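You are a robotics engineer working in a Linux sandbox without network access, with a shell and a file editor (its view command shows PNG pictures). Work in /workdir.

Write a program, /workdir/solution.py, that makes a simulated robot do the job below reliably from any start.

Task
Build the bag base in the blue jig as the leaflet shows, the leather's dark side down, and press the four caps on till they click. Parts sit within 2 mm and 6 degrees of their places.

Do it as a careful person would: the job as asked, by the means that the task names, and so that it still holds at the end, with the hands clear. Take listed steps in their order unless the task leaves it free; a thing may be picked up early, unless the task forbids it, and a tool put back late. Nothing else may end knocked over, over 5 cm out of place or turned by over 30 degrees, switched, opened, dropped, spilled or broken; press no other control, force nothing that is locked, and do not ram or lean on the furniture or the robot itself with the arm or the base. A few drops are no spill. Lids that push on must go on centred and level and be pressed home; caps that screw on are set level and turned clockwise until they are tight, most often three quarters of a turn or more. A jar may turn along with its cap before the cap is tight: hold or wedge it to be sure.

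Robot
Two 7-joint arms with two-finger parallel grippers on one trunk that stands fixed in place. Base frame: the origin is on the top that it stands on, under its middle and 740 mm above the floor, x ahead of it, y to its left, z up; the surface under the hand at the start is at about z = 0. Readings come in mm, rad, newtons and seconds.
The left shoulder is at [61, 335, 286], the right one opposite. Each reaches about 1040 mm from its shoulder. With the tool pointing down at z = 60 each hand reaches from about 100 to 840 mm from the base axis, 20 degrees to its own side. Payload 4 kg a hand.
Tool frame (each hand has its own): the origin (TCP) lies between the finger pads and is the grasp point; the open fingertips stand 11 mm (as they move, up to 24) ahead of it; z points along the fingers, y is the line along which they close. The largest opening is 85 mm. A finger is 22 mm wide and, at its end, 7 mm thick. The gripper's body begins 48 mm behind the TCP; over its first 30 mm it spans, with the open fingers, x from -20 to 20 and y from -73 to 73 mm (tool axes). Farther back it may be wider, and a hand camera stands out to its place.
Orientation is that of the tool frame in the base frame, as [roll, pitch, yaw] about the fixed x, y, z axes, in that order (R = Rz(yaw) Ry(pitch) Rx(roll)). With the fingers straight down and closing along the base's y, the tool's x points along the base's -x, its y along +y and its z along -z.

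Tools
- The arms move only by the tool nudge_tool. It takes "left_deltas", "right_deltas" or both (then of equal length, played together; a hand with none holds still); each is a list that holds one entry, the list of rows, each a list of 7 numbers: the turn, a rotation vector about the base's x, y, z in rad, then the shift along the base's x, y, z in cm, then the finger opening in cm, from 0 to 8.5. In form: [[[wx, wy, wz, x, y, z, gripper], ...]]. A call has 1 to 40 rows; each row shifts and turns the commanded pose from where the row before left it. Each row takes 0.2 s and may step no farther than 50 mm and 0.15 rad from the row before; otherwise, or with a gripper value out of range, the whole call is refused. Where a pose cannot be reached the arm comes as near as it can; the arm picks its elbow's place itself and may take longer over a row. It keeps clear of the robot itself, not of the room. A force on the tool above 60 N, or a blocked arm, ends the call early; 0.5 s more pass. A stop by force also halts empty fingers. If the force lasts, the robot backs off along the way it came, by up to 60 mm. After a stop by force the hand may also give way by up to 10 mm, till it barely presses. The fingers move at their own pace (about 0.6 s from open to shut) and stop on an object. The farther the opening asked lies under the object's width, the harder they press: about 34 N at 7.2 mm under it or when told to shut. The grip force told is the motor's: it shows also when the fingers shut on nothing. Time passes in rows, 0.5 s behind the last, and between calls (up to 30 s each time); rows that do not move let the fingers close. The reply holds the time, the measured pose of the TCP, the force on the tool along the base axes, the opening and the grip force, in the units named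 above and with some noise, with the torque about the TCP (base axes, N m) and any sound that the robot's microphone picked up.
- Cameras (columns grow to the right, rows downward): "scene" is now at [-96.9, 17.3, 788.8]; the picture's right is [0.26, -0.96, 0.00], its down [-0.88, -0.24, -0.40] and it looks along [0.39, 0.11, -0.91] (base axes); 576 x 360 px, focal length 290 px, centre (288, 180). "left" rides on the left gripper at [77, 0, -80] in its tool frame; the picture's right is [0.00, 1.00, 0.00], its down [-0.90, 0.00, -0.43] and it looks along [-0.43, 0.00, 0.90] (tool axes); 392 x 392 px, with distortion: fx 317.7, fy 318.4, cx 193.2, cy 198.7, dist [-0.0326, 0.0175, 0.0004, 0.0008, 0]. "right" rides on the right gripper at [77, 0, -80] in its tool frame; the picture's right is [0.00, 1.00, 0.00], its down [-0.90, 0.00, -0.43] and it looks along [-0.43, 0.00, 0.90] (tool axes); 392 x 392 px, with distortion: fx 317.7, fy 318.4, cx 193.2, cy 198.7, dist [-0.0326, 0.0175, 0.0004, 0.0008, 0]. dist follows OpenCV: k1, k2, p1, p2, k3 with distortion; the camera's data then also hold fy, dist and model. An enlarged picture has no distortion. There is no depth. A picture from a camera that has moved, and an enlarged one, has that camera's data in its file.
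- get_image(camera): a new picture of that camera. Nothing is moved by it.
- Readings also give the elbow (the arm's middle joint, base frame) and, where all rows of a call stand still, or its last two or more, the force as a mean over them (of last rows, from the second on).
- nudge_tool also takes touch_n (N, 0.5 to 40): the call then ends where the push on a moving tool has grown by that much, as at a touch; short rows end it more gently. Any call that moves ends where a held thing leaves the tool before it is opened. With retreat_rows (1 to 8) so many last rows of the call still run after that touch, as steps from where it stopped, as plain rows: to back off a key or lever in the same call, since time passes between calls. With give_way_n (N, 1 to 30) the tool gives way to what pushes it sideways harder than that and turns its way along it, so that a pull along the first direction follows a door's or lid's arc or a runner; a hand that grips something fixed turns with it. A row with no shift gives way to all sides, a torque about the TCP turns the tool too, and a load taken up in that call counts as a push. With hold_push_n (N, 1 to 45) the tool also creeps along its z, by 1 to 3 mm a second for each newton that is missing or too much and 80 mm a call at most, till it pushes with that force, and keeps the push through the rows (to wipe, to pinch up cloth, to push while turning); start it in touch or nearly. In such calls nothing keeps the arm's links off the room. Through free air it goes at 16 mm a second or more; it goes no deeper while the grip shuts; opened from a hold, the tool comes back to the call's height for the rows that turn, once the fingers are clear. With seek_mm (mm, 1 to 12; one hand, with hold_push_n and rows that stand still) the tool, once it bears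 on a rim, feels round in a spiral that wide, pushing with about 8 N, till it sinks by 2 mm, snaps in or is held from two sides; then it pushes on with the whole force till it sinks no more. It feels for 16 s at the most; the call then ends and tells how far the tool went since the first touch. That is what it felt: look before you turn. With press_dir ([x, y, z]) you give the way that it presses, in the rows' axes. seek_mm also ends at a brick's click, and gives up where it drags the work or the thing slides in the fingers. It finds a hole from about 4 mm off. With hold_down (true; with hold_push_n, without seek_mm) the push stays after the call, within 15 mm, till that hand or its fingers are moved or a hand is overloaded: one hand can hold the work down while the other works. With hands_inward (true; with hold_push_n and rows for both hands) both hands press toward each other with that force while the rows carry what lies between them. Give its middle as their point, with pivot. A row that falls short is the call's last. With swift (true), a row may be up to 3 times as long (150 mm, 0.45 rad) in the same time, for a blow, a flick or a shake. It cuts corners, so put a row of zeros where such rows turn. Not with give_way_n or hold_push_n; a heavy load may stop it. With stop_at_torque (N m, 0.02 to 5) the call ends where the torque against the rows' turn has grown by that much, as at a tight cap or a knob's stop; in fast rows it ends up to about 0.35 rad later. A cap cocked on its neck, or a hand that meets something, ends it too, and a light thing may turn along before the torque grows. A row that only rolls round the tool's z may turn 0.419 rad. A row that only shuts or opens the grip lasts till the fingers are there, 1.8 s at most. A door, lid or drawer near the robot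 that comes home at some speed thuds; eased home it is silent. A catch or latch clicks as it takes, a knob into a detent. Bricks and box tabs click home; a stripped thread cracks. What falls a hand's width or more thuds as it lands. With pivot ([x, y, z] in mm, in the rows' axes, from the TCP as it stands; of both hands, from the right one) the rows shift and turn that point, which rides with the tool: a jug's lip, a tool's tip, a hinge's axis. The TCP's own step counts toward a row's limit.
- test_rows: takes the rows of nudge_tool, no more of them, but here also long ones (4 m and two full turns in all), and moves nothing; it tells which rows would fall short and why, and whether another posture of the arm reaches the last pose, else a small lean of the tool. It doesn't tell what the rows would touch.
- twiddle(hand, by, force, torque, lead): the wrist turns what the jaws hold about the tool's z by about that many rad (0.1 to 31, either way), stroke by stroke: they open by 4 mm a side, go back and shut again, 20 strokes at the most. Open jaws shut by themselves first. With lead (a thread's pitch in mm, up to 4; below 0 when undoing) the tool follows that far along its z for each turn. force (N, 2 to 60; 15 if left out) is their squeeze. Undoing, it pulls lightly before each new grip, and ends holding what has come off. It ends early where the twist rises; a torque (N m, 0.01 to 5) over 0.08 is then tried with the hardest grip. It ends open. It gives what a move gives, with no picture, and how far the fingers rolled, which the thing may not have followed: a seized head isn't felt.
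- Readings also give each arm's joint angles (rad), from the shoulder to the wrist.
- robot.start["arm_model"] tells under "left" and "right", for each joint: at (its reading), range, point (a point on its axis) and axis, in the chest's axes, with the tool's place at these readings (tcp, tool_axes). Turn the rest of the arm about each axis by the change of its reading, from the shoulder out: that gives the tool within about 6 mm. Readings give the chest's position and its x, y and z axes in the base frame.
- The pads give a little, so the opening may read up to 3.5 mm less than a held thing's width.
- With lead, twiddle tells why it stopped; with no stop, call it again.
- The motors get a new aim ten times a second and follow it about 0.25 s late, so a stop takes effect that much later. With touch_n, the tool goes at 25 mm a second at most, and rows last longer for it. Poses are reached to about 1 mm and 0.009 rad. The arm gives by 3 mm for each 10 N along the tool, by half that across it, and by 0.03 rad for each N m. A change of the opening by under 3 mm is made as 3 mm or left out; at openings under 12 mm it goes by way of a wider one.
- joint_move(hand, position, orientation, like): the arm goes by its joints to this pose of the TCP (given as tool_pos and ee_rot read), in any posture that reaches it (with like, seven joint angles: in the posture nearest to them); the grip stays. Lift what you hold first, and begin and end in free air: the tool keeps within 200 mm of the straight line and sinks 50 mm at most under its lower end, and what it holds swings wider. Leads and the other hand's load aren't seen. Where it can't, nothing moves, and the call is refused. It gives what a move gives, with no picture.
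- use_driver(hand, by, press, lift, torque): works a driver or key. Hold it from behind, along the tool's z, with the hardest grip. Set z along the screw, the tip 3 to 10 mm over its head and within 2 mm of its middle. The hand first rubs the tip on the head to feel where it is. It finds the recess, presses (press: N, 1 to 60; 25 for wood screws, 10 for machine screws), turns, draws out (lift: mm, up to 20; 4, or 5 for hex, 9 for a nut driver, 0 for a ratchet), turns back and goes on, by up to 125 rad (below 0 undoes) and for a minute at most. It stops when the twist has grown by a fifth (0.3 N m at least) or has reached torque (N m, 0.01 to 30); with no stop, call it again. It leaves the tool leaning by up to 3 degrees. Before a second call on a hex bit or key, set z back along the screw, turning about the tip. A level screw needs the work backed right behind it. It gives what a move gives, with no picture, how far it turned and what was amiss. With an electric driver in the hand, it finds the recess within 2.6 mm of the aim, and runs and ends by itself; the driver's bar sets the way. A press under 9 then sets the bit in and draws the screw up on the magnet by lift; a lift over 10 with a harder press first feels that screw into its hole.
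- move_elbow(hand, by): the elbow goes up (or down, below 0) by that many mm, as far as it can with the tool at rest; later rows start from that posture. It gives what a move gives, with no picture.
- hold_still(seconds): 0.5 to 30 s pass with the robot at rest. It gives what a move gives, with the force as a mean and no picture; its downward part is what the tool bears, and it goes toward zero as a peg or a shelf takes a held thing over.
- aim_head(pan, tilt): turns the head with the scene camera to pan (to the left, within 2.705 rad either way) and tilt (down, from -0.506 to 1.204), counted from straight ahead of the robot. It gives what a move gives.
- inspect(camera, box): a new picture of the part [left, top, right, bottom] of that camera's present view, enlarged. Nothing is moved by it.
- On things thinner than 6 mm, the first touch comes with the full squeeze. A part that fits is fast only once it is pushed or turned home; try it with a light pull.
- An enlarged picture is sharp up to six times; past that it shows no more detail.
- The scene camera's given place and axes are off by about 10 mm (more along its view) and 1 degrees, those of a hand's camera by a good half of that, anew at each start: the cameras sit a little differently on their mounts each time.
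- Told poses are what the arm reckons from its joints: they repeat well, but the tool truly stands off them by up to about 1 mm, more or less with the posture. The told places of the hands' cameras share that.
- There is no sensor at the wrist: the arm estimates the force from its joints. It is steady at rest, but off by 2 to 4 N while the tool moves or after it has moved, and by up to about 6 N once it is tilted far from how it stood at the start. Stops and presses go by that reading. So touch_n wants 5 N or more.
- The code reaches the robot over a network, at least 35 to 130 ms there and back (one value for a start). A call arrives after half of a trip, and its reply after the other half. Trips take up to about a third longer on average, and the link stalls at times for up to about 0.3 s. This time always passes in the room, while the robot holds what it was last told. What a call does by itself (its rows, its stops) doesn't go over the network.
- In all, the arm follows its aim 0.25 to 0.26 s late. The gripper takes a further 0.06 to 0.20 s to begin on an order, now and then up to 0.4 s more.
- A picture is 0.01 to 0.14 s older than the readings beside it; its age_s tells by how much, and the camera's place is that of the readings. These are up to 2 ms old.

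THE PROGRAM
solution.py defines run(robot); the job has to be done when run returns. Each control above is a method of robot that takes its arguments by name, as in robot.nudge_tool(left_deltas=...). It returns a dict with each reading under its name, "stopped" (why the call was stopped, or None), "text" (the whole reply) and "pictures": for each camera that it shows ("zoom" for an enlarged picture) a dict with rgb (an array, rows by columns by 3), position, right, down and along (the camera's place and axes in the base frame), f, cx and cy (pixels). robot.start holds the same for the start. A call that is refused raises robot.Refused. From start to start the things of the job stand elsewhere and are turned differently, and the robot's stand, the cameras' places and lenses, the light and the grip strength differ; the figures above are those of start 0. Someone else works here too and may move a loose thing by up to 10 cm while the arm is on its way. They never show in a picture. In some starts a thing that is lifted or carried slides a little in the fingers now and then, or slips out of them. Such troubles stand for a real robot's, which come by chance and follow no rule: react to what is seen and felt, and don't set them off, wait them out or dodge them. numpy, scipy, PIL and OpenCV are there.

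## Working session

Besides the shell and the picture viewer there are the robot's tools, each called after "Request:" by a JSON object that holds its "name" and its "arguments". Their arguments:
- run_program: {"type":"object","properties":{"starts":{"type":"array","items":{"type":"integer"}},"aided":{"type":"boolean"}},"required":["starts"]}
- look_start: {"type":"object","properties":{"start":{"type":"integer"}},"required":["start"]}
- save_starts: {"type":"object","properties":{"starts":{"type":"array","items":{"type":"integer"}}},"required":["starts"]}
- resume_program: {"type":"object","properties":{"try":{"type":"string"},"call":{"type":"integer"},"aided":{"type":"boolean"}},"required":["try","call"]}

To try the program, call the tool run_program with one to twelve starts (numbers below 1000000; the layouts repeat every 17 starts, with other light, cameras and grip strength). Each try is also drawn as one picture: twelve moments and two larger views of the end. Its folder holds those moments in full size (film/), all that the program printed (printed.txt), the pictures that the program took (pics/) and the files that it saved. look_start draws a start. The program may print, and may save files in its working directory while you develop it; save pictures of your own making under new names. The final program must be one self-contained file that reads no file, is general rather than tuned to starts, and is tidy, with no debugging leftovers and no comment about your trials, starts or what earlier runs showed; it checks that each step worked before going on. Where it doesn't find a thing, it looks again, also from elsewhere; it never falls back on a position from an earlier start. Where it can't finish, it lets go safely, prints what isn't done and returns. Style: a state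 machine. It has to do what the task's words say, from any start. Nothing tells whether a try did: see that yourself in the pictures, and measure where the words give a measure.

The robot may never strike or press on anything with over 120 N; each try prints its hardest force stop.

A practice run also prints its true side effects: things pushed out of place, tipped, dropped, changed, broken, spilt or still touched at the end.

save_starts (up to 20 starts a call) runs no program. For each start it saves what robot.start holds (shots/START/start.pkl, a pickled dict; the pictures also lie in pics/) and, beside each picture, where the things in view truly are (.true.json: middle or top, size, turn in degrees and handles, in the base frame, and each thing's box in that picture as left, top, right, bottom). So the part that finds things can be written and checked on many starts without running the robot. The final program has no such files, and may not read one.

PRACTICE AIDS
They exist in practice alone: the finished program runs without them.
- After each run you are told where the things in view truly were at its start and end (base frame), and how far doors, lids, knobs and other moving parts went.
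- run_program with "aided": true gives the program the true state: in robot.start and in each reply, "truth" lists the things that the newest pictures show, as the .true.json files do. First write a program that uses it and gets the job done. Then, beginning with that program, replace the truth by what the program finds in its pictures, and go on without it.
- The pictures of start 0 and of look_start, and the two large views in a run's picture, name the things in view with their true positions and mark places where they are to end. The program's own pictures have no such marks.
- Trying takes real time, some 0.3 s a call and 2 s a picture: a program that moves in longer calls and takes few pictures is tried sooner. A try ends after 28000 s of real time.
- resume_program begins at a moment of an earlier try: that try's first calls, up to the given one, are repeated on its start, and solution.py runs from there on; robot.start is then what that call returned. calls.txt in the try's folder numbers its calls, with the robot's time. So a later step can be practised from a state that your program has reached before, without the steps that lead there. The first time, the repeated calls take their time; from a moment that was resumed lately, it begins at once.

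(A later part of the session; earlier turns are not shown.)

Request:
{"name": "run_program", "arguments": {"starts": [51000,51001,51002,51003,51004,51005,51006,51007,51008,51009,51010,51011]}}

```text
start 51000: the program ran to its end; ended at 646 s after 569 calls; force stops 0; side effects: none; picture: runs/058_start51000/film.png
truly, at the start (base frame, mm): brown leather panel middle [348.0, 323.0, 23.0], turned -90.0 degrees; grey stiffener panel middle [172.0, 323.0, 23.0], turned -90.0 degrees; red lining panel middle [260.0, 323.0, 23.0], turned -90.0 degrees; thread spool middle [635.0, -307.0, 32.0], turned -90.0 degrees; thread spool middle [650.0, -387.0, 32.0], turned -90.0 degrees; thread spool middle [640.0, -467.0, 32.0], turned -90.0 degrees; bag base leaflet middle [524.0, 367.0, 133.0], turned -83.0 degrees; bag base board middle [260.0, 53.0, 11.0], turned -90.0 degrees; blue base jig middle [220.0, 53.0, 19.0], turned -90.0 degrees
truly, at the end (base frame, mm): brown leather panel middle [221.0, 52.0, 34.0], turned -90.0 degrees; grey stiffener panel middle [220.0, 52.0, 37.0], turned -90.0 degrees; red lining panel middle [221.0, 52.0, 40.0], turned -90.0 degrees; silver rivet cap middle [236.0, 128.0, 47.0], turned -89.0 degrees; silver rivet cap middle [205.0, 128.0, 48.0], turned -90.0 degrees; silver rivet cap middle [205.0, -22.0, 48.0], turned -65.0 degrees; silver rivet cap middle [235.0, -22.0, 48.0], turned -24.0 degrees; bag base leaflet middle [524.0, 367.0, 133.0], turned -83.0 degrees
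The bag base is built, and its four caps are pressed home.

start 51001: the program ran to its end; ended at 755 s after 608 calls; force stops 0; side effects: none; picture: runs/058_start51001/film.png
truly, at the start (base frame, mm): brown leather panel middle [348.0, 223.0, 23.0], turned -90.0 degrees; grey stiffener panel middle [172.0, 223.0, 23.0], turned -90.0 degrees; red lining panel middle [260.0, 223.0, 23.0], turned -90.0 degrees; brass bag foot middle [408.0, -203.0, 7.0], turned -91.0 degrees; bag base leaflet middle [526.0, 239.0, 133.0], turned -93.0 degrees; thread spool middle [635.0, -407.0, 32.0], turned -90.0 degrees; thread spool middle [650.0, -487.0, 32.0], turned -90.0 degrees; bag base board middle [260.0, -47.0, 11.0], turned -90.0 degrees; thread spool middle [640.0, -567.0, 32.0], turned -90.0 degrees; blue base jig middle [220.0, -47.0, 19.0], turned -90.0 degrees
truly, at the end (base frame, mm): brown leather panel middle [221.0, -46.0, 34.0], turned -90.0 degrees; grey stiffener panel middle [221.0, -46.0, 37.0], turned -90.0 degrees; red lining panel middle [220.0, -46.0, 40.0], turned -90.0 degrees; silver rivet cap middle [205.0, 29.0, 47.0], turned -63.0 degrees; silver rivet cap middle [236.0, 29.0, 47.0], turned -64.0 degrees; silver rivet cap middle [205.0, -121.0, 47.0], turned -28.0 degrees; silver rivet cap middle [236.0, -121.0, 47.0], turned -26.0 degrees; bag base leaflet middle [526.0, 239.0, 133.0], turned -93.0 degrees
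Setback: the foot could not be measured
The bag base is built, and its four caps are pressed home.

start 51002: the program ran to its end; ended at 1141 s after 934 calls; force stops 0; side effects: none; picture: runs/058_start51002/film.png
truly, at the start (base frame, mm): brown leather panel middle [348.0, 273.0, 23.0], turned -90.0 degrees; grey stiffener panel middle [172.0, 273.0, 23.0], turned -90.0 degrees; red lining panel middle [260.0, 273.0, 23.0], turned -90.0 degrees; thread spool middle [635.0, -357.0, 32.0], turned -90.0 degrees; thread spool middle [650.0, -437.0, 32.0], turned -90.0 degrees; bag base leaflet middle [572.0, 265.0, 133.0], turned -91.0 degrees; thread spool middle [640.0, -517.0, 32.0], turned -90.0 degrees; bag base board middle [260.0, 3.0, 11.0], turned -90.0 degrees; blue base jig middle [220.0, 3.0, 19.0], turned -90.0 degrees
truly, at the end (base frame, mm): brown leather panel middle [220.0, 2.0, 34.0], turned -90.0 degrees; grey stiffener panel middle [219.0, 2.0, 37.0], turned -90.0 degrees; red lining panel middle [220.0, 2.0, 40.0], turned -90.0 degrees; silver rivet cap middle [205.0, -72.0, 47.0], turned -90.0 degrees; silver rivet cap middle [235.0, -72.0, 47.0], turned -153.0 degrees; silver rivet cap middle [235.0, 78.0, 47.0], turned -61.0 degrees; silver rivet cap middle [205.0, 78.0, 47.0], turned -31.0 degrees; bag base leaflet middle [572.0, 265.0, 133.0], turned -91.0 degrees
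Setback: the left arm was stopped: stopped in row 15 (left hand): the held thing left the tool; the commanded pose is now the measured one
Setback: the left arm was stopped: stopped in row 1 (left hand): the held thing left the tool; the commanded pose is now the measured one
Setback: the left arm was stopped: stopped in row 4 (left hand): the held thing left the tool; the commanded pose is now the measured one
Setback: the left arm was stopped: stopped in row 1 (left hand): the held thing left the tool; the commanded pose is now the measured one
Setback: the fingers missed the foot
Setback: the right arm was stopped: stopped in row 4 (right hand): the held thing left the tool; the commanded pose is now the measured one
The bag base is built, and its four caps are pressed home.

start 51003: the program ran to its end; ended at 698 s after 567 calls; force stops 0; side effects: none; picture: runs/058_start51003/film.png
truly, at the start (base frame, mm): brown leather panel middle [348.0, 323.0, 23.0], turned -90.0 degrees; grey stiffener panel middle [172.0, 323.0, 23.0], turned -90.0 degrees; red lining panel middle [260.0, 323.0, 23.0], turned -90.0 degrees; brass bag foot middle [410.0, -148.0, 7.0], turned 84.0 degrees; bag base leaflet middle [552.0, 331.0, 133.0], turned -94.0 degrees; thread spool middle [635.0, -307.0, 32.0], turned -90.0 degrees; bag base board middle [260.0, 53.0, 11.0], turned -90.0 degrees; blue base jig middle [220.0, 53.0, 19.0], turned -90.0 degrees; thread spool middle [650.0, -387.0, 32.0], turned -90.0 degrees
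truly, at the end (base frame, mm): brown leather panel middle [219.0, 52.0, 34.0], turned -90.0 degrees; grey stiffener panel middle [219.0, 52.0, 37.0], turned -90.0 degrees; red lining panel middle [219.0, 52.0, 40.0], turned -90.0 degrees; silver rivet cap middle [235.0, 128.0, 47.0], turned -90.0 degrees; silver rivet cap middle [205.0, 128.0, 47.0], turned -89.0 degrees; silver rivet cap middle [235.0, -22.0, 47.0], turned -64.0 degrees; silver rivet cap middle [205.0, -22.0, 47.0], turned -61.0 degrees; bag base leaflet middle [552.0, 331.0, 133.0], turned -94.0 degrees
The bag base is built, and its four caps are pressed home.

start 51004: the program ran to its end; ended at 639 s after 533 calls; force stops 0; side effects: none; picture: runs/058_start51004/film.png
truly, at the start (base frame, mm): brown leather panel middle [348.0, 323.0, 23.0], turned -90.0 degrees; grey stiffener panel middle [172.0, 323.0, 23.0], turned -90.0 degrees; red lining panel middle [260.0, 323.0, 23.0], turned -90.0 degrees; silver rivet cap middle [290.0, -137.0, 19.0], turned -90.0 degrees; thread spool middle [635.0, -307.0, 32.0], turned -90.0 degrees; thread spool middle [650.0, -387.0, 32.0], turned -90.0 degrees; bag base board middle [260.0, 53.0, 11.0], turned -90.0 degrees; blue base jig middle [220.0, 53.0, 19.0], turned -90.0 degrees; bag base leaflet middle [501.0, 340.0, 133.0], turned -90.0 degrees; thread spool middle [640.0, -467.0, 32.0], turned -90.0 degrees
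truly, at the end (base frame, mm): brown leather panel middle [220.0, 52.0, 34.0], turned -90.0 degrees; grey stiffener panel middle [220.0, 52.0, 37.0], turned -90.0 degrees; red lining panel middle [220.0, 52.0, 40.0], turned -90.0 degrees; silver rivet cap middle [235.0, 127.0, 47.0], turned -90.0 degrees; silver rivet cap middle [205.0, 128.0, 47.0], turned -89.0 degrees; silver rivet cap middle [206.0, -22.0, 47.0], turned -66.0 degrees; silver rivet cap middle [235.0, -22.0, 47.0], turned -64.0 degrees; bag base leaflet middle [501.0, 340.0, 133.0], turned -90.0 degrees
The bag base is built, and its four caps are pressed home.

start 51005: the program ran to its end; ended at 671 s after 543 calls; force stops 0; side effects: none; picture: runs/058_start51005/film.png
truly, at the start (base frame, mm): brown leather panel middle [348.0, 223.0, 23.0], turned -90.0 degrees; grey stiffener panel middle [172.0, 223.0, 23.0], turned -90.0 degrees; red lining panel middle [260.0, 223.0, 23.0], turned -90.0 degrees; bag base leaflet middle [530.0, 247.0, 133.0], turned -94.0 degrees; thread spool middle [635.0, -407.0, 32.0], turned -90.0 degrees; thread spool middle [650.0, -487.0, 32.0], turned -90.0 degrees; thread spool middle [640.0, -567.0, 32.0], turned -90.0 degrees; bag base board middle [260.0, -47.0, 11.0], turned -90.0 degrees; blue base jig middle [220.0, -47.0, 19.0], turned -90.0 degrees
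truly, at the end (base frame, mm): brown leather panel middle [221.0, -46.0, 34.0], turned -90.0 degrees; grey stiffener panel middle [220.0, -46.0, 37.0], turned -90.0 degrees; red lining panel middle [221.0, -46.0, 40.0], turned -90.0 degrees; silver rivet cap middle [235.0, 28.0, 47.0], turned -64.0 degrees; silver rivet cap middle [206.0, 28.0, 47.0], turned -63.0 degrees; silver rivet cap middle [205.0, -122.0, 47.0], turned -29.0 degrees; silver rivet cap middle [235.0, -122.0, 47.0], turned -28.0 degrees; bag base leaflet middle [530.0, 247.0, 133.0], turned -94.0 degrees
The bag base is built, and its four caps are pressed home.

start 51006: the program ran to its end; ended at 647 s after 538 calls; force stops 0; side effects: none; picture: runs/058_start51006/film.png
truly, at the start (base frame, mm): brown leather panel middle [348.0, 323.0, 23.0], turned -90.0 degrees; grey stiffener panel middle [172.0, 323.0, 23.0], turned -90.0 degrees; red lining panel middle [260.0, 323.0, 23.0], turned -90.0 degrees; brass bag foot middle [383.0, -270.0, 21.0], turned 147.0 degrees; silver rivet cap middle [290.0, -137.0, 19.0], turned -90.0 degrees; silver rivet cap middle [290.0, -187.0, 19.0], turned -90.0 degrees; silver rivet cap middle [290.0, -237.0, 19.0], turned -90.0 degrees; silver rivet cap middle [290.0, -287.0, 19.0], turned -90.0 degrees; bag base board middle [260.0, 53.0, 11.0], turned -90.0 degrees; blue base jig middle [220.0, 53.0, 19.0], turned -90.0 degrees; thread spool middle [635.0, -307.0, 32.0], turned -90.0 degrees; thread spool middle [650.0, -387.0, 32.0], turned -90.0 degrees
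truly, at the end (base frame, mm): brown leather panel middle [220.0, 53.0, 34.0], turned -90.0 degrees; grey stiffener panel middle [219.0, 53.0, 37.0], turned -90.0 degrees; red lining panel middle [219.0, 53.0, 40.0], turned -90.0 degrees; silver rivet cap middle [235.0, 128.0, 47.0], turned -90.0 degrees; silver rivet cap middle [205.0, 128.0, 47.0], turned -90.0 degrees; silver rivet cap middle [205.0, -22.0, 47.0], turned -63.0 degrees; silver rivet cap middle [235.0, -21.0, 47.0], turned -65.0 degrees; bag base leaflet middle [555.0, 417.0, 133.0], turned -97.0 degrees
The bag base is built, and its four caps are pressed home.

start 51007: the program ran to its end; ended at 784 s after 606 calls; force stops 0; side effects: none; picture: runs/058_start51007/film.png
truly, at the start (base frame, mm): brown leather panel middle [348.0, 323.0, 23.0], turned -90.0 degrees; grey stiffener panel middle [172.0, 323.0, 23.0], turned -90.0 degrees; red lining panel middle [260.0, 323.0, 23.0], turned -90.0 degrees; brass bag foot middle [375.0, -212.0, 21.0], turned -57.0 degrees; thread spool middle [635.0, -307.0, 32.0], turned -90.0 degrees; thread spool middle [650.0, -387.0, 32.0], turned -90.0 degrees; bag base leaflet middle [548.0, 383.0, 133.0], turned -99.0 degrees; thread spool middle [640.0, -467.0, 32.0], turned -90.0 degrees; bag base board middle [260.0, 53.0, 11.0], turned -90.0 degrees; blue base jig middle [220.0, 53.0, 19.0], turned -90.0 degrees
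truly, at the end (base frame, mm): brown leather panel middle [221.0, 52.0, 34.0], turned -90.0 degrees; grey stiffener panel middle [221.0, 52.0, 37.0], turned -90.0 degrees; red lining panel middle [221.0, 52.0, 40.0], turned -90.0 degrees; silver rivet cap middle [235.0, 128.0, 47.0], turned -90.0 degrees; silver rivet cap middle [206.0, 128.0, 47.0], turned -90.0 degrees; silver rivet cap middle [236.0, -22.0, 47.0], turned -65.0 degrees; silver rivet cap middle [206.0, -22.0, 47.0], turned -24.0 degrees; bag base leaflet middle [548.0, 383.0, 133.0], turned -99.0 degrees
The bag base is built, and its four caps are pressed home.

start 51008: the program ran to its end; ended at 653 s after 545 calls; force stops 0; side effects: none; picture: runs/058_start51008/film.png
truly, at the start (base frame, mm): brown leather panel middle [348.0, 223.0, 23.0], turned -90.0 degrees; grey stiffener panel middle [172.0, 223.0, 23.0], turned -90.0 degrees; red lining panel middle [260.0, 223.0, 23.0], turned -90.0 degrees; thread spool middle [635.0, -407.0, 32.0], turned -90.0 degrees; thread spool middle [650.0, -487.0, 32.0], turned -90.0 degrees; thread spool middle [640.0, -567.0, 32.0], turned -90.0 degrees; bag base board middle [260.0, -47.0, 11.0], turned -90.0 degrees; bag base leaflet middle [503.0, 305.0, 133.0], turned -91.0 degrees; blue base jig middle [220.0, -47.0, 19.0], turned -90.0 degrees
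truly, at the end (base frame, mm): brown leather panel middle [220.0, -46.0, 34.0], turned -90.0 degrees; grey stiffener panel middle [220.0, -46.0, 37.0], turned -90.0 degrees; red lining panel middle [220.0, -46.0, 40.0], turned -90.0 degrees; silver rivet cap middle [235.0, 28.0, 47.0], turned -65.0 degrees; silver rivet cap middle [205.0, 28.0, 47.0], turned -61.0 degrees; silver rivet cap middle [205.0, -122.0, 47.0], turned -27.0 degrees; silver rivet cap middle [235.0, -122.0, 47.0], turned 0.0 degrees; bag base leaflet middle [503.0, 305.0, 133.0], turned -91.0 degrees
The bag base is built, and its four caps are pressed home.

start 51009: the program ran to its end; ended at 841 s after 653 calls; force stops 0; side effects: none; picture: runs/058_start51009/film.png
truly, at the start (base frame, mm): brown leather panel middle [348.0, 223.0, 23.0], turned -90.0 degrees; grey stiffener panel middle [172.0, 223.0, 23.0], turned -90.0 degrees; red lining panel middle [260.0, 223.0, 23.0], turned -90.0 degrees; brass bag foot middle [112.0, -189.0, 7.0], turned -89.0 degrees; brass bag foot middle [204.0, -377.0, 21.0], turned -49.0 degrees; brass bag foot middle [112.0, -157.0, 7.0], turned 90.0 degrees; brass bag foot middle [297.0, -206.0, 21.0], turned -171.0 degrees; silver rivet cap middle [290.0, -237.0, 19.0], turned -90.0 degrees; silver rivet cap middle [290.0, -287.0, 19.0], turned -90.0 degrees; silver rivet cap middle [290.0, -337.0, 19.0], turned -90.0 degrees; silver rivet cap middle [290.0, -387.0, 19.0], turned -90.0 degrees; bag base leaflet middle [552.0, 246.0, 133.0], turned -83.0 degrees; thread spool middle [635.0, -407.0, 32.0], turned -90.0 degrees; thread spool middle [650.0, -487.0, 32.0], turned -90.0 degrees; bag base board middle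 [260.0, -47.0, 11.0], turned -90.0 degrees; thread spool middle [640.0, -567.0, 32.0], turned -90.0 degrees
truly, at the end (base frame, mm): brown leather panel middle [219.0, -48.0, 34.0], turned -90.0 degrees; grey stiffener panel middle [219.0, -48.0, 37.0], turned -90.0 degrees; red lining panel middle [220.0, -48.0, 40.0], turned -90.0 degrees; silver rivet cap middle [236.0, 27.0, 48.0], turned -89.0 degrees; silver rivet cap middle [205.0, 28.0, 47.0], turned -92.0 degrees; silver rivet cap middle [205.0, -123.0, 48.0], turned -114.0 degrees; silver rivet cap middle [234.0, -123.0, 47.0], turned 180.0 degrees; bag base leaflet middle [552.0, 246.0, 133.0], turned -83.0 degrees
Setback: the foot could not be measured
The bag base is built, and its four caps are pressed home.

start 51010: the program ran to its end; ended at 749 s after 625 calls; force stops 0; side effects: none; picture: runs/058_start51010/film.png
truly, at the start (base frame, mm): brown leather panel middle [348.0, 323.0, 23.0], turned -90.0 degrees; grey stiffener panel middle [172.0, 323.0, 23.0], turned -90.0 degrees; red lining panel middle [260.0, 323.0, 23.0], turned -90.0 degrees; thread spool middle [635.0, -307.0, 32.0], turned -90.0 degrees; thread spool middle [650.0, -387.0, 32.0], turned -90.0 degrees; thread spool middle [640.0, -467.0, 32.0], turned -90.0 degrees; bag base leaflet middle [535.0, 404.0, 133.0], turned -93.0 degrees; bag base board middle [260.0, 53.0, 11.0], turned -90.0 degrees; blue base jig middle [220.0, 53.0, 19.0], turned -90.0 degrees
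truly, at the end (base frame, mm): brown leather panel middle [220.0, 52.0, 34.0], turned -91.0 degrees; grey stiffener panel middle [220.0, 52.0, 37.0], turned -91.0 degrees; red lining panel middle [220.0, 52.0, 40.0], turned -91.0 degrees; silver rivet cap middle [205.0, -22.0, 47.0], turned -90.0 degrees; silver rivet cap middle [206.0, 128.0, 47.0], turned -91.0 degrees; silver rivet cap middle [234.0, -23.0, 47.0], turned -64.0 degrees; silver rivet cap middle [236.0, 127.0, 47.0], turned -25.0 degrees; bag base leaflet middle [535.0, 404.0, 133.0], turned -93.0 degrees
Setback: the left arm was stopped: stopped in row 4 (left hand): the held thing left the tool; the commanded pose is now the measured one
The bag base is built, and its four caps are pressed home.

start 51011: the program ran to its end; ended at 604 s after 540 calls; force stops 0; side effects: none; picture: runs/058_start51011/film.png
truly, at the start (base frame, mm): brown leather panel middle [348.0, 223.0, 23.0], turned -90.0 degrees; grey stiffener panel middle [172.0, 223.0, 23.0], turned -90.0 degrees; red lining panel middle [260.0, 223.0, 23.0], turned -90.0 degrees; brass bag foot middle [312.0, -133.0, 21.0], turned -40.0 degrees; silver rivet cap middle [290.0, -237.0, 19.0], turned -90.0 degrees; silver rivet cap middle [290.0, -287.0, 19.0], turned -90.0 degrees; silver rivet cap middle [290.0, -337.0, 19.0], turned -90.0 degrees; silver rivet cap middle [290.0, -387.0, 19.0], turned -90.0 degrees; bag base leaflet middle [547.0, 323.0, 133.0], turned -92.0 degrees; bag base board middle [260.0, -47.0, 11.0], turned -90.0 degrees; blue base jig middle [220.0, -47.0, 19.0], turned -90.0 degrees; thread spool middle [635.0, -407.0, 32.0], turned -90.0 degrees
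truly, at the end (base frame, mm): brown leather panel middle [220.0, -47.0, 34.0], turned -89.0 degrees; grey stiffener panel middle [221.0, -46.0, 37.0], turned -90.0 degrees; red lining panel middle [221.0, -46.0, 40.0], turned -90.0 degrees; silver rivet cap middle [235.0, 28.0, 48.0], turned -90.0 degrees; silver rivet cap middle [205.0, 28.0, 47.0], turned -91.0 degrees; silver rivet cap middle [206.0, -122.0, 47.0], turned -113.0 degrees; silver rivet cap middle [236.0, -122.0, 47.0], turned 180.0 degrees; bag base leaflet middle [547.0, 323.0, 133.0], turned -92.0 degrees
The cap did not go in.
The bag base is built, and its four caps are pressed home.
```

```bash
cd /workdir && md5sum solution.py sol_v2.py && wc -l solution.py && cat lastpics.py && python lastpics.py 058 && ls -la /tmp/a.png
```

```text
ffa69da3b41676601344f5459b2c2631  solution.py
ffa69da3b41676601344f5459b2c2631  sol_v2.py
1857 solution.py
import sys
from dev import *
ims={}
for r in sorted(glob.glob(f'runs/{sys.argv[1]}_start*')):
    f=sorted(glob.glob(r+'/pics/*zoom.png'),key=lambda s:int(s.split('/')[-1].split('_')[0]))[-1]
    ims[r.split('start')[-1]]=np.array(Image.open(f).convert('RGB'))
show(ims,cols=4,sc=0.8)
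-rw-r--r-- 1 agent agent 1367892 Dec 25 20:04 /tmp/a.png
```

View /tmp/a.png

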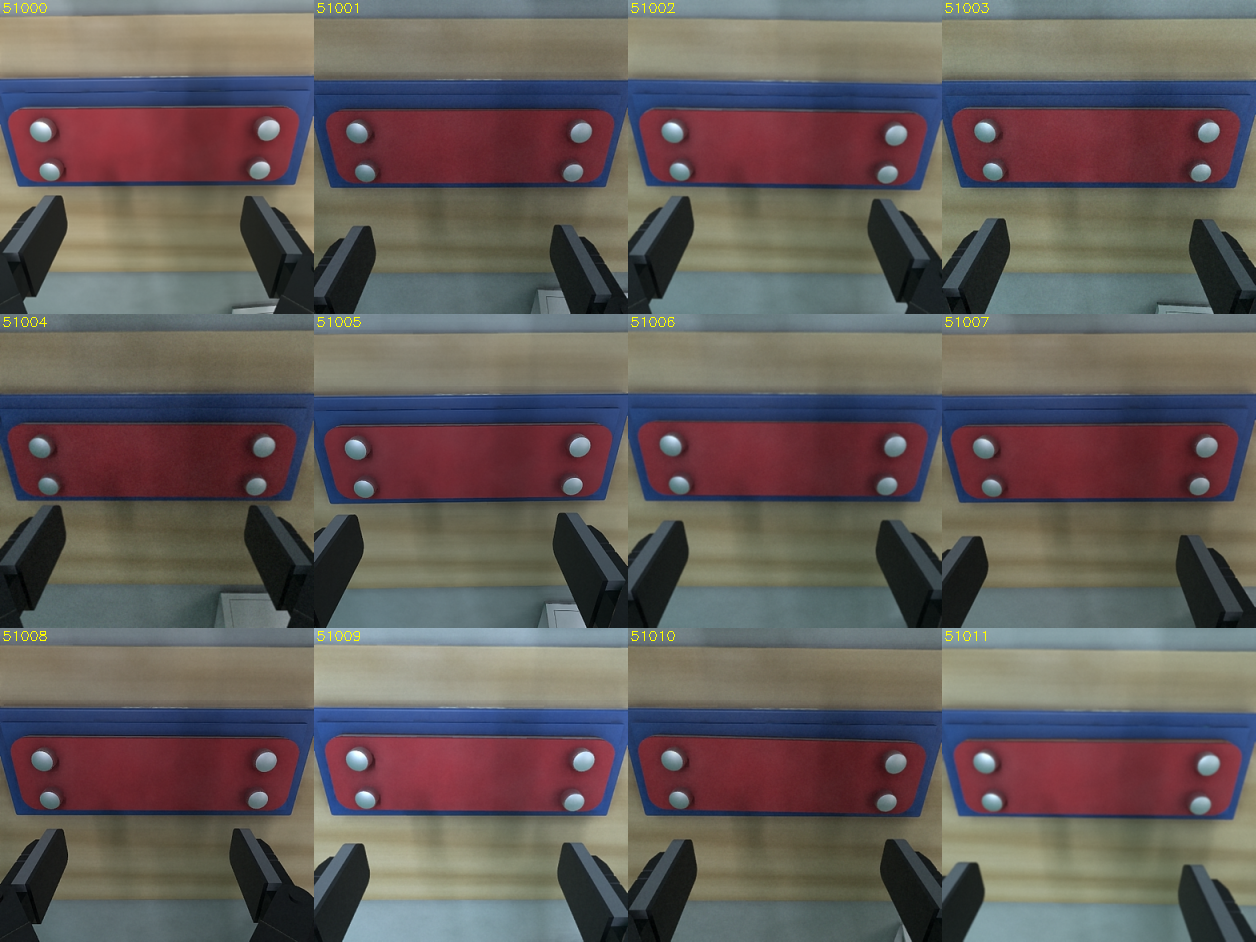

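```bash
cd /workdir && sed -n 1,400p solution.py
```

```text
"""Build the bag base in the blue jig: four feet, three panels, four caps.

The scene camera finds the parts roughly. The hand cameras, calibrated on the
jig's pockets, measure them and their places finely. A state machine (class
Builder) looks at the jig, fetches the next part, fits it and checks it.
Lengths are in mm, angles in rad, forces in N.
"""

from contextlib import suppress
from dataclasses import dataclass
from functools import cached_property, partial
from itertools import product

import cv2
import numpy as np
from scipy.optimize import least_squares
from scipy.spatial.transform import Rotation

# Heights over the table.
BOARD_TOP = 9.0
RAIL_TOP = 21.5
JIG_TOP = 28.0
POCKET_FLOOR = 23.0
SURFACES = np.array([0.0, BOARD_TOP, POCKET_FLOOR, JIG_TOP])

# Sizes of the parts.
JIG_SIZE = np.array([240.0, 90.0])
PANEL_SIZE = np.array([200.0, 56.0])
PANEL_CORNER = 13.0
PANELS = {"leather": 4.0, "stiffener": 3.0, "lining": 3.0}  # thicknesses, in the leaflet's order
PATTERN = np.array([[75.0, 15, 0], [75, -15, 0], [-75, 15, 0], [-75, -15, 0]])  # pockets and holes
POCKET_RADIUS = 8.0
HOLE_RADIUS = 2.7
HEAD_RADIUS = 7.5
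HEAD_HEIGHT = 9.0
PIN_RADIUS = 2.0
PIN_TIP_RADIUS = 0.95
PIN_LENGTH = 15.0
HEAD_TOP = POCKET_FLOOR + HEAD_HEIGHT
PIN_TOP = HEAD_TOP + PIN_LENGTH
STACK_TOPS = HEAD_TOP + np.cumsum([0.0, *PANELS.values()])  # with no, one, two and three panels on
CAP_RADIUS = 7.5
CAP_CROWN_RADIUS = 7.0
BORE_RADIUS = 2.15
CAP_HEIGHT = 7.6  # to the rim of its crown
CAP_DOME = 0.9
CAP_HOME = PIN_TOP + 4.0  # the rim of its crown, once it has clicked
RAIL_OFFSET = 53.0  # the rack's two rails, from the middle of a panel on it
LEAFLET_MARGIN = 50.0  # its paper, round its drawings

# Colours, counted from the board's wood: redness, yellowness, and how far each may stray.
TINTS = {
    "board": (-0.1, 0.0, 0.27, 0.14),
    "jig": (-0.55, -0.75, 0.45, 0.3),
    "light side": (0.3, 0.16, 0.18, 0.17),
    "dark side": (0.3, -0.14, 0.2, 0.17),
    "stiffener": (-0.18, -0.35, 0.16, 0.075),
    "cap": (-0.3, -0.24, 0.3, 0.15),
    "lining": (0.87, -0.35, 0.4, 0.3),
}
BRASS_YELLOWNESS = 0.36

# The hand.
FINGERTIP = 24.0  # from the TCP to the closed fingertips, the point that poses here stand for
DOWN = np.diag([-1.0, 1.0, -1.0])
UP = np.array([0.0, 0.0, 1.0])
WRIST_LENGTH = 333.5  # from the fingertips back to the wrist's middle
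HAND_SPINE = np.array([[60, 0, -110], [0, 40, -100], [0, -40, -100], [0, 0, -200], [0, 0, -WRIST_LENGTH]])
WRIST_REACH = (235.0, 730.0)  # least and greatest distance of the wrist from the shoulder
POST_RADIUS = 74.0  # nothing lies nearer to the mast's or an arm's axis
TRAVEL_HEIGHT = 70.0
ROOMY = 200.0  # this far ahead of the robot, a hand turns freely
OVERVIEW_HEIGHT = 310.0  # clears all that stands on the table
GATES = {"left": (280.0, 120.0, 200.0), "right": (280.0, -120.0, 200.0)}  # on the way to and from the parks
PARKS = {"left": (400.0, 450.0, 430.0), "right": (420.0, -420.0, 430.0)}
MEETING = np.array([380.0, 0.0, 260.0])  # where a panel is passed from hand to hand
WORK_MIDDLE = (270.0, -20.0)  # where both hands work with ease
TABLE_MIDDLE, TABLE_HALF = (210.0, -20.0), (310.0, 520.0)  # the part of the table that is searched
BOARD_END = 430.0  # the board and the rack lie nearer than this
MOST_STEPS = 500
MOST_SETBACKS_A_PART = 24


class Setback(Exception):
    """A step did not work; the state machine looks again and goes on from there."""


# ---------------------------------------------------------------- geometry

def unit(v):
    return v / np.linalg.norm(v, axis=-1, keepdims=True)


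def heading(angle):
    angle = np.asarray(angle, float)
    return np.stack([np.cos(angle), np.sin(angle), np.zeros_like(angle)], -1)


def wrap(angle, period=2 * np.pi):
    return (angle + period / 2) % period - period / 2


def level_distance(a, b):
    return float(np.hypot(a[0] - b[0], a[1] - b[1]))


def at_height(point, z):
    return np.array([point[0], point[1], z], float)


@dataclass
class Frame:
    """A place and three axes (the columns of R)."""
    p: np.ndarray
    R: np.ndarray

    @staticmethod
    def level(point, yaw=0.0):
        return Frame(np.array(point, float), Rotation.from_rotvec(UP * yaw).as_matrix())

    @property
    def yaw(self):
        return float(np.arctan2(self.R[1, 0], self.R[0, 0]))

    @property
    def tilt(self):
        return float(np.arccos(np.clip(self.R[2, 2], -1, 1)))

    def outer(self, points):
        return self.p + np.asarray(points, float) @ self.R.T

    def inner(self, points):
        return (np.asarray(points, float) - self.p) @ self.R

    def times(self, other):
        return Frame(self.outer(other.p), self.R @ other.R)

    def inverse(self):
        return Frame(-self.p @ self.R, self.R.T)

    def moved(self, step):
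        """This frame shifted by step[:3] and turned by step[3:], along its own axes."""
        return self.times(Frame(np.asarray(step[:3], float), Rotation.from_rotvec(step[3:6]).as_matrix()))


def pose(point, yaw, lean=0.0, roll=0.0):
    """A hand's pose: the fingertips' place, then yaw, lean (camera side up) and roll."""
    return np.array([*point, yaw, lean, roll], float)


def hand_frame(hand_pose):
    return Frame(hand_pose[:3].copy(), Rotation.from_euler("ZYX", hand_pose[3:]).as_matrix() @ DOWN)


def hand_pose(frame, near_yaw):
    yaw, lean, roll = Rotation.from_matrix(frame.R @ DOWN).as_euler("ZYX")
    return pose(frame.p, near_yaw + wrap(yaw - near_yaw), lean, roll)


def wrist_of(hand_pose):
    return hand_frame(hand_pose).outer(HAND_SPINE[-1])


def raised(start, by):
    return start + np.array([0, 0, by, 0, 0, 0])


def finger_rise(gap):
    """How far the fingertips draw back from their closed place at this opening."""
    return 57.0 - np.sqrt(57.15 ** 2 - (gap / 2 - 6) ** 2)


def finger_points(gap, side):
    """Points on the outside of one finger, in the hand's frame."""
    sections = ((0, 11, 7), (8, 11, 9), (20, 11, 14), (38, 20, 25), (70, 20, 35))  # height, half width, thickness
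    return np.array([(x, side * (gap / 2 + y), -height - finger_rise(gap)) for height, half, thickness in sections
                     for x in np.linspace(-half, half, 5) for y in (0, thickness / 2, thickness)])


def hand_points(gap):
    """Points on the outside of the fingers and of the gripper's body, in the hand's frame."""
    body = [46 * heading(angle) - UP * height for angle in np.arange(12) * np.pi / 6 for height in range(100, 240, 20)]
    return np.vstack([finger_points(gap, 1), finger_points(gap, -1), body])


def clearance(points, boxes):
    """The least distance of the points from boxes, each given by its top's frame and its half size."""
    least = np.inf
    for top, half in boxes:
        local = top.inner(points)
        least = min(least, np.maximum((np.abs(local[:, :2]) - half).max(1), local[:, 2]).min())
    return least


def cramping(room):
    """The cost of having no more room than this."""
    return max(0.0, 6 - room) + 4 * max(0.0, -room)


def lift_over(points, boxes):
    """How far the points have to rise to pass over the boxes that they are above or close to."""
    lift = 0.0
    for top, half in boxes:
        local = top.inner(points)
        lift = max(lift, -local[(np.abs(local[:, :2]) - half).max(1) < 4, 2].min(initial=0.0))
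    return lift


def around(point, half):
    """The corners of a level square round a point."""
    return point + half * np.array([[1, 1, 0], [1, -1, 0], [-1, 1, 0], [-1, -1, 0]])


# ---------------------------------------------------------------- pictures

def told_camera(data):
    axes = np.array([data["right"], data["down"], data["along"]], float).T
    return Frame(np.array(data["position"], float), Rotation.from_matrix(axes).as_matrix())


class Picture:
    """A picture with its camera; `error` is how the camera truly stands off its told place."""

    def __init__(self, data, told, error, wood=np.ones(3)):
        self.rgb = np.asarray(data["rgb"], np.float32)
        self.told = told
        self.camera = self.told.moved(error)
        self.focal = np.array([data["f"], data.get("fy", data["f"])], float)
        self.middle = np.array([data["cx"], data["cy"]], float) - 0.5
        self.size = np.array(self.rgb.shape[1::-1])
        self.wood = np.asarray(wood, np.float32)
        self.hidden = np.zeros(self.rgb.shape[:2], np.uint8)

    @cached_property
    def slopes(self):
        """The colours' change from pixel to pixel, to the right and downward."""
        smooth = cv2.GaussianBlur(self.rgb, (0, 0), 1.0 if self.focal[0] < 1000 else 1.4)
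        return np.gradient(smooth, axis=1), np.gradient(smooth, axis=0)

    @cached_property
    def sharp_slopes(self):
        """The same, without the soft changes of shade and gloss."""
        return [slope - cv2.GaussianBlur(slope, (0, 0), 2.5) for slope in self.slopes]

    def project(self, points):
        seen = self.camera.inner(points)
        return self.middle + self.focal * seen[..., :2] / np.maximum(seen[..., 2:], 1.0)

    def rays(self, pixels):
        flat = (np.asarray(pixels, float) - self.middle) / self.focal
        return unit(np.concatenate([flat, np.ones_like(flat[..., :1])], -1) @ self.camera.R.T)

    def on_plane(self, pixels, z):
        rays = self.rays(pixels)
        return self.camera.p + rays * (z - self.camera.p[2]) / rays[..., 2:]

    def hide(self, points):
        """Leave out what lies behind the body that these points span."""
        cv2.fillConvexPoly(self.hidden, cv2.convexHull(np.int32(self.project(points))), 1)

    def shows(self, points, margin=2):
        pixels = self.project(points)
        kept = np.clip(pixels, margin, self.size - 1 - margin)
        return np.all(pixels == kept, axis=-1) & (self.hidden[np.int32(kept[..., 1]), np.int32(kept[..., 0])] == 0)

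    def sample(self, points):
        """The colours at a two-dimensional array of points."""
        pixels = self.project(points).astype(np.float32)
        return cv2.remap(self.rgb, pixels[..., 0], pixels[..., 1], cv2.INTER_LINEAR, borderMode=cv2.BORDER_REPLICATE)

    def pixels_per_mm(self, point):
        return float(self.focal[0] / self.camera.inner(point)[2])

    def plan(self, frame, half, scale):
        """The frame's xy plane seen from straight above: colours, and each pixel's point."""
        xs, ys = (np.arange(-h, h + 1e-6, 1 / scale) for h in np.broadcast_to(half, 2))
        grid = np.stack([*np.meshgrid(xs, ys), np.zeros((len(ys), len(xs)))], -1)
        points = frame.outer(grid)
        return self.sample(points), points

    def tints(self, colours):
        """Redness and yellowness (logs of R/G and G/B), counted from those of the board's wood."""
        logs = np.log(colours + 4.0) - np.log(self.wood + 4.0)
        return logs[..., 0] - logs[..., 1], logs[..., 1] - logs[..., 2]


# ---------------------------------------------------------------- finding things roughly

def likeness(picture, colours, kind):
    """From 0 to 1: how well the colours agree with those of this kind of thing."""
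    if kind == "leather":
        return np.maximum(likeness(picture, colours, "light side"), likeness(picture, colours, "dark side"))
    red, yellow = picture.tints(colours)
    if kind == "foot":
        least = BRASS_YELLOWNESS * np.interp(colours[..., 1], (210, 250), (1.0, 0.5))  # glare pales it
        return np.clip((yellow - least) * 8 + 0.5, 0, 1) * (red < 0.6)
    own_red, own_yellow, red_spread, yellow_spread = TINTS[kind]
    return np.exp(-(((red - own_red) / red_spread) ** 2 + ((yellow - own_yellow) / yellow_spread) ** 2) ** 2)


def share(picture, kind, frame, half):
    """How much of a patch in the frame's xy plane shows the colour of this kind of thing."""
    colours, points = picture.plan(frame, half, 1.0)
    return float(np.mean(likeness(picture, colours, kind) * picture.shows(points)))


def likeness_plan(pictures, kind, middle, half, scale):
    """The likeness over a level patch, put together from the pictures, and each pixel's point."""
    plan = 0.0
    for picture in pictures:
        colours, points = picture.plan(Frame.level(middle), half, scale)
        plan = np.maximum(plan, picture.shows(points) * likeness(picture, colours, kind))
    return plan.astype(np.float32), points


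def find_slab(pictures, kind, middle, half):
    """The frame of the jig or of a panel, from its colour and size; None where it isn't seen."""
    size = JIG_SIZE if kind == "jig" else PANEL_SIZE
    scale, border = 0.5, 8.0
    plan, points = likeness_plan(pictures, kind, middle, half, scale)
    reach = int((np.hypot(*size) / 2 + border) * scale)
    xs, ys = np.meshgrid(*[np.arange(-reach, reach + 1) / scale] * 2)

    def rectangle(yaw, size):
        beyond = np.maximum(np.abs(xs * np.cos(yaw) + ys * np.sin(yaw)) - size[0] / 2,
                            np.abs(ys * np.cos(yaw) - xs * np.sin(yaw)) - size[1] / 2)
        return np.clip(0.5 - beyond * scale, 0, 1)

    def best_place(yaw):
        inside = rectangle(yaw, size)
        around = rectangle(yaw, size + 2 * border) - inside
        if kind == "jig":
            inside -= rectangle(yaw, PANEL_SIZE)  # where panels may cover it
        pattern = (inside / inside.sum() - around / around.sum()).astype(np.float32)
        _, score, _, (column, row) = cv2.minMaxLoc(cv2.filter2D(plan, -1, pattern, borderType=cv2.BORDER_CONSTANT))
        return score, yaw, row, column

    yaw = max(map(best_place, np.arange(0, np.pi, 0.1)))[1]
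    score, yaw, row, column = max(map(best_place, yaw + np.linspace(-0.07, 0.07, 11)))
    return Frame.level(points[row, column], yaw % np.pi) if score > (0.45 if kind == "jig" else 0.25) else None


def find_small(picture, kind, middle, half):
    """Places that may hold a foot or a cap, each with a score: brass spots, or grey ones unlike all round them."""
    colours, points = picture.plan(Frame.level(middle), half, 1.0)

    def blurred(plan, width):
        return cv2.GaussianBlur(np.float32(plan), (0, 0), width)

    score = blurred(likeness(picture, colours, kind), 3)
    if kind == "cap":
        light = np.log(colours.mean(-1) + 8)
        detail = np.abs(blurred(light, 1) - blurred(light, 3))
        traits = blurred(np.dstack([*picture.tints(colours), 0.4 * light, 3 * detail]), 3.5)
        shifts = np.rint(20 * heading(np.arange(48) * np.pi / 24)[:, :2]).astype(int)
        unlike = np.min([np.linalg.norm(traits - np.roll(traits, shift, (0, 1)), axis=-1) for shift in shifts], axis=0)
        grey_round = np.median([np.roll(score, shift, (0, 1)) for shift in shifts], axis=0)
        score = np.tanh(6 * unlike) * np.minimum(1, 2 * score) * (1 - 0.3 * grey_round)
    score = score * picture.shows(points, 8 * picture.pixels_per_mm(middle))
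    peaks = (score > 0.3) & (score == cv2.dilate(score, np.ones((19, 19))))
    return list(zip(score[peaks], points[peaks]))


def find_leaflet(picture):
    """The outline round the leaflet's drawings, cast on the table beyond the board; None where there are none."""
    colours, points = picture.plan(Frame.level((600.0, 0.0, 0.0)), (280.0, 600.0), 0.25)
    light = colours.mean(-1)
    ink = np.uint8(light < 0.7 * cv2.morphologyEx(light, cv2.MORPH_CLOSE, np.ones((15, 15))))
    ink = cv2.morphologyEx(ink, cv2.MORPH_OPEN, np.ones((3, 3))) * (points[..., 0] > BOARD_END)
    if not ink.any():
        return None
    _, groups = cv2.connectedComponents(cv2.dilate(ink, np.ones((41, 41))))
    drawings = (ink > 0) & (groups == np.bincount(groups[ink > 0]).argmax())
    return cv2.convexHull(np.float32(points[drawings][:, :2]))


def learn_wood(pictures, jig, margin):
    """The colour of the board round the jig, as this camera gives it."""
    samples = []
    for picture in pictures:
        colours, points = picture.plan(jig, JIG_SIZE / 2 + margin, 0.5)
        beside = np.any(np.abs(jig.inner(points)[..., :2]) > JIG_SIZE / 2 + 10, axis=-1)
        samples.append(colours[beside & picture.shows(points) & (colours.max(-1) < 250)])
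    return np.median(np.concatenate(samples), axis=0)


# ---------------------------------------------------------------- measuring things finely

@dataclass
class Outline:
    """Points on a thing's upper edges, in its own frame, with counterclockwise tangents.

    `walls` marks the points that have a low wall beneath them. `contrast` weighs the
    colours' change outward across the edge; None takes any change.
    """
    points: np.ndarray
    tangents: np.ndarray
    walls: np.ndarray
    contrast: tuple = None
```

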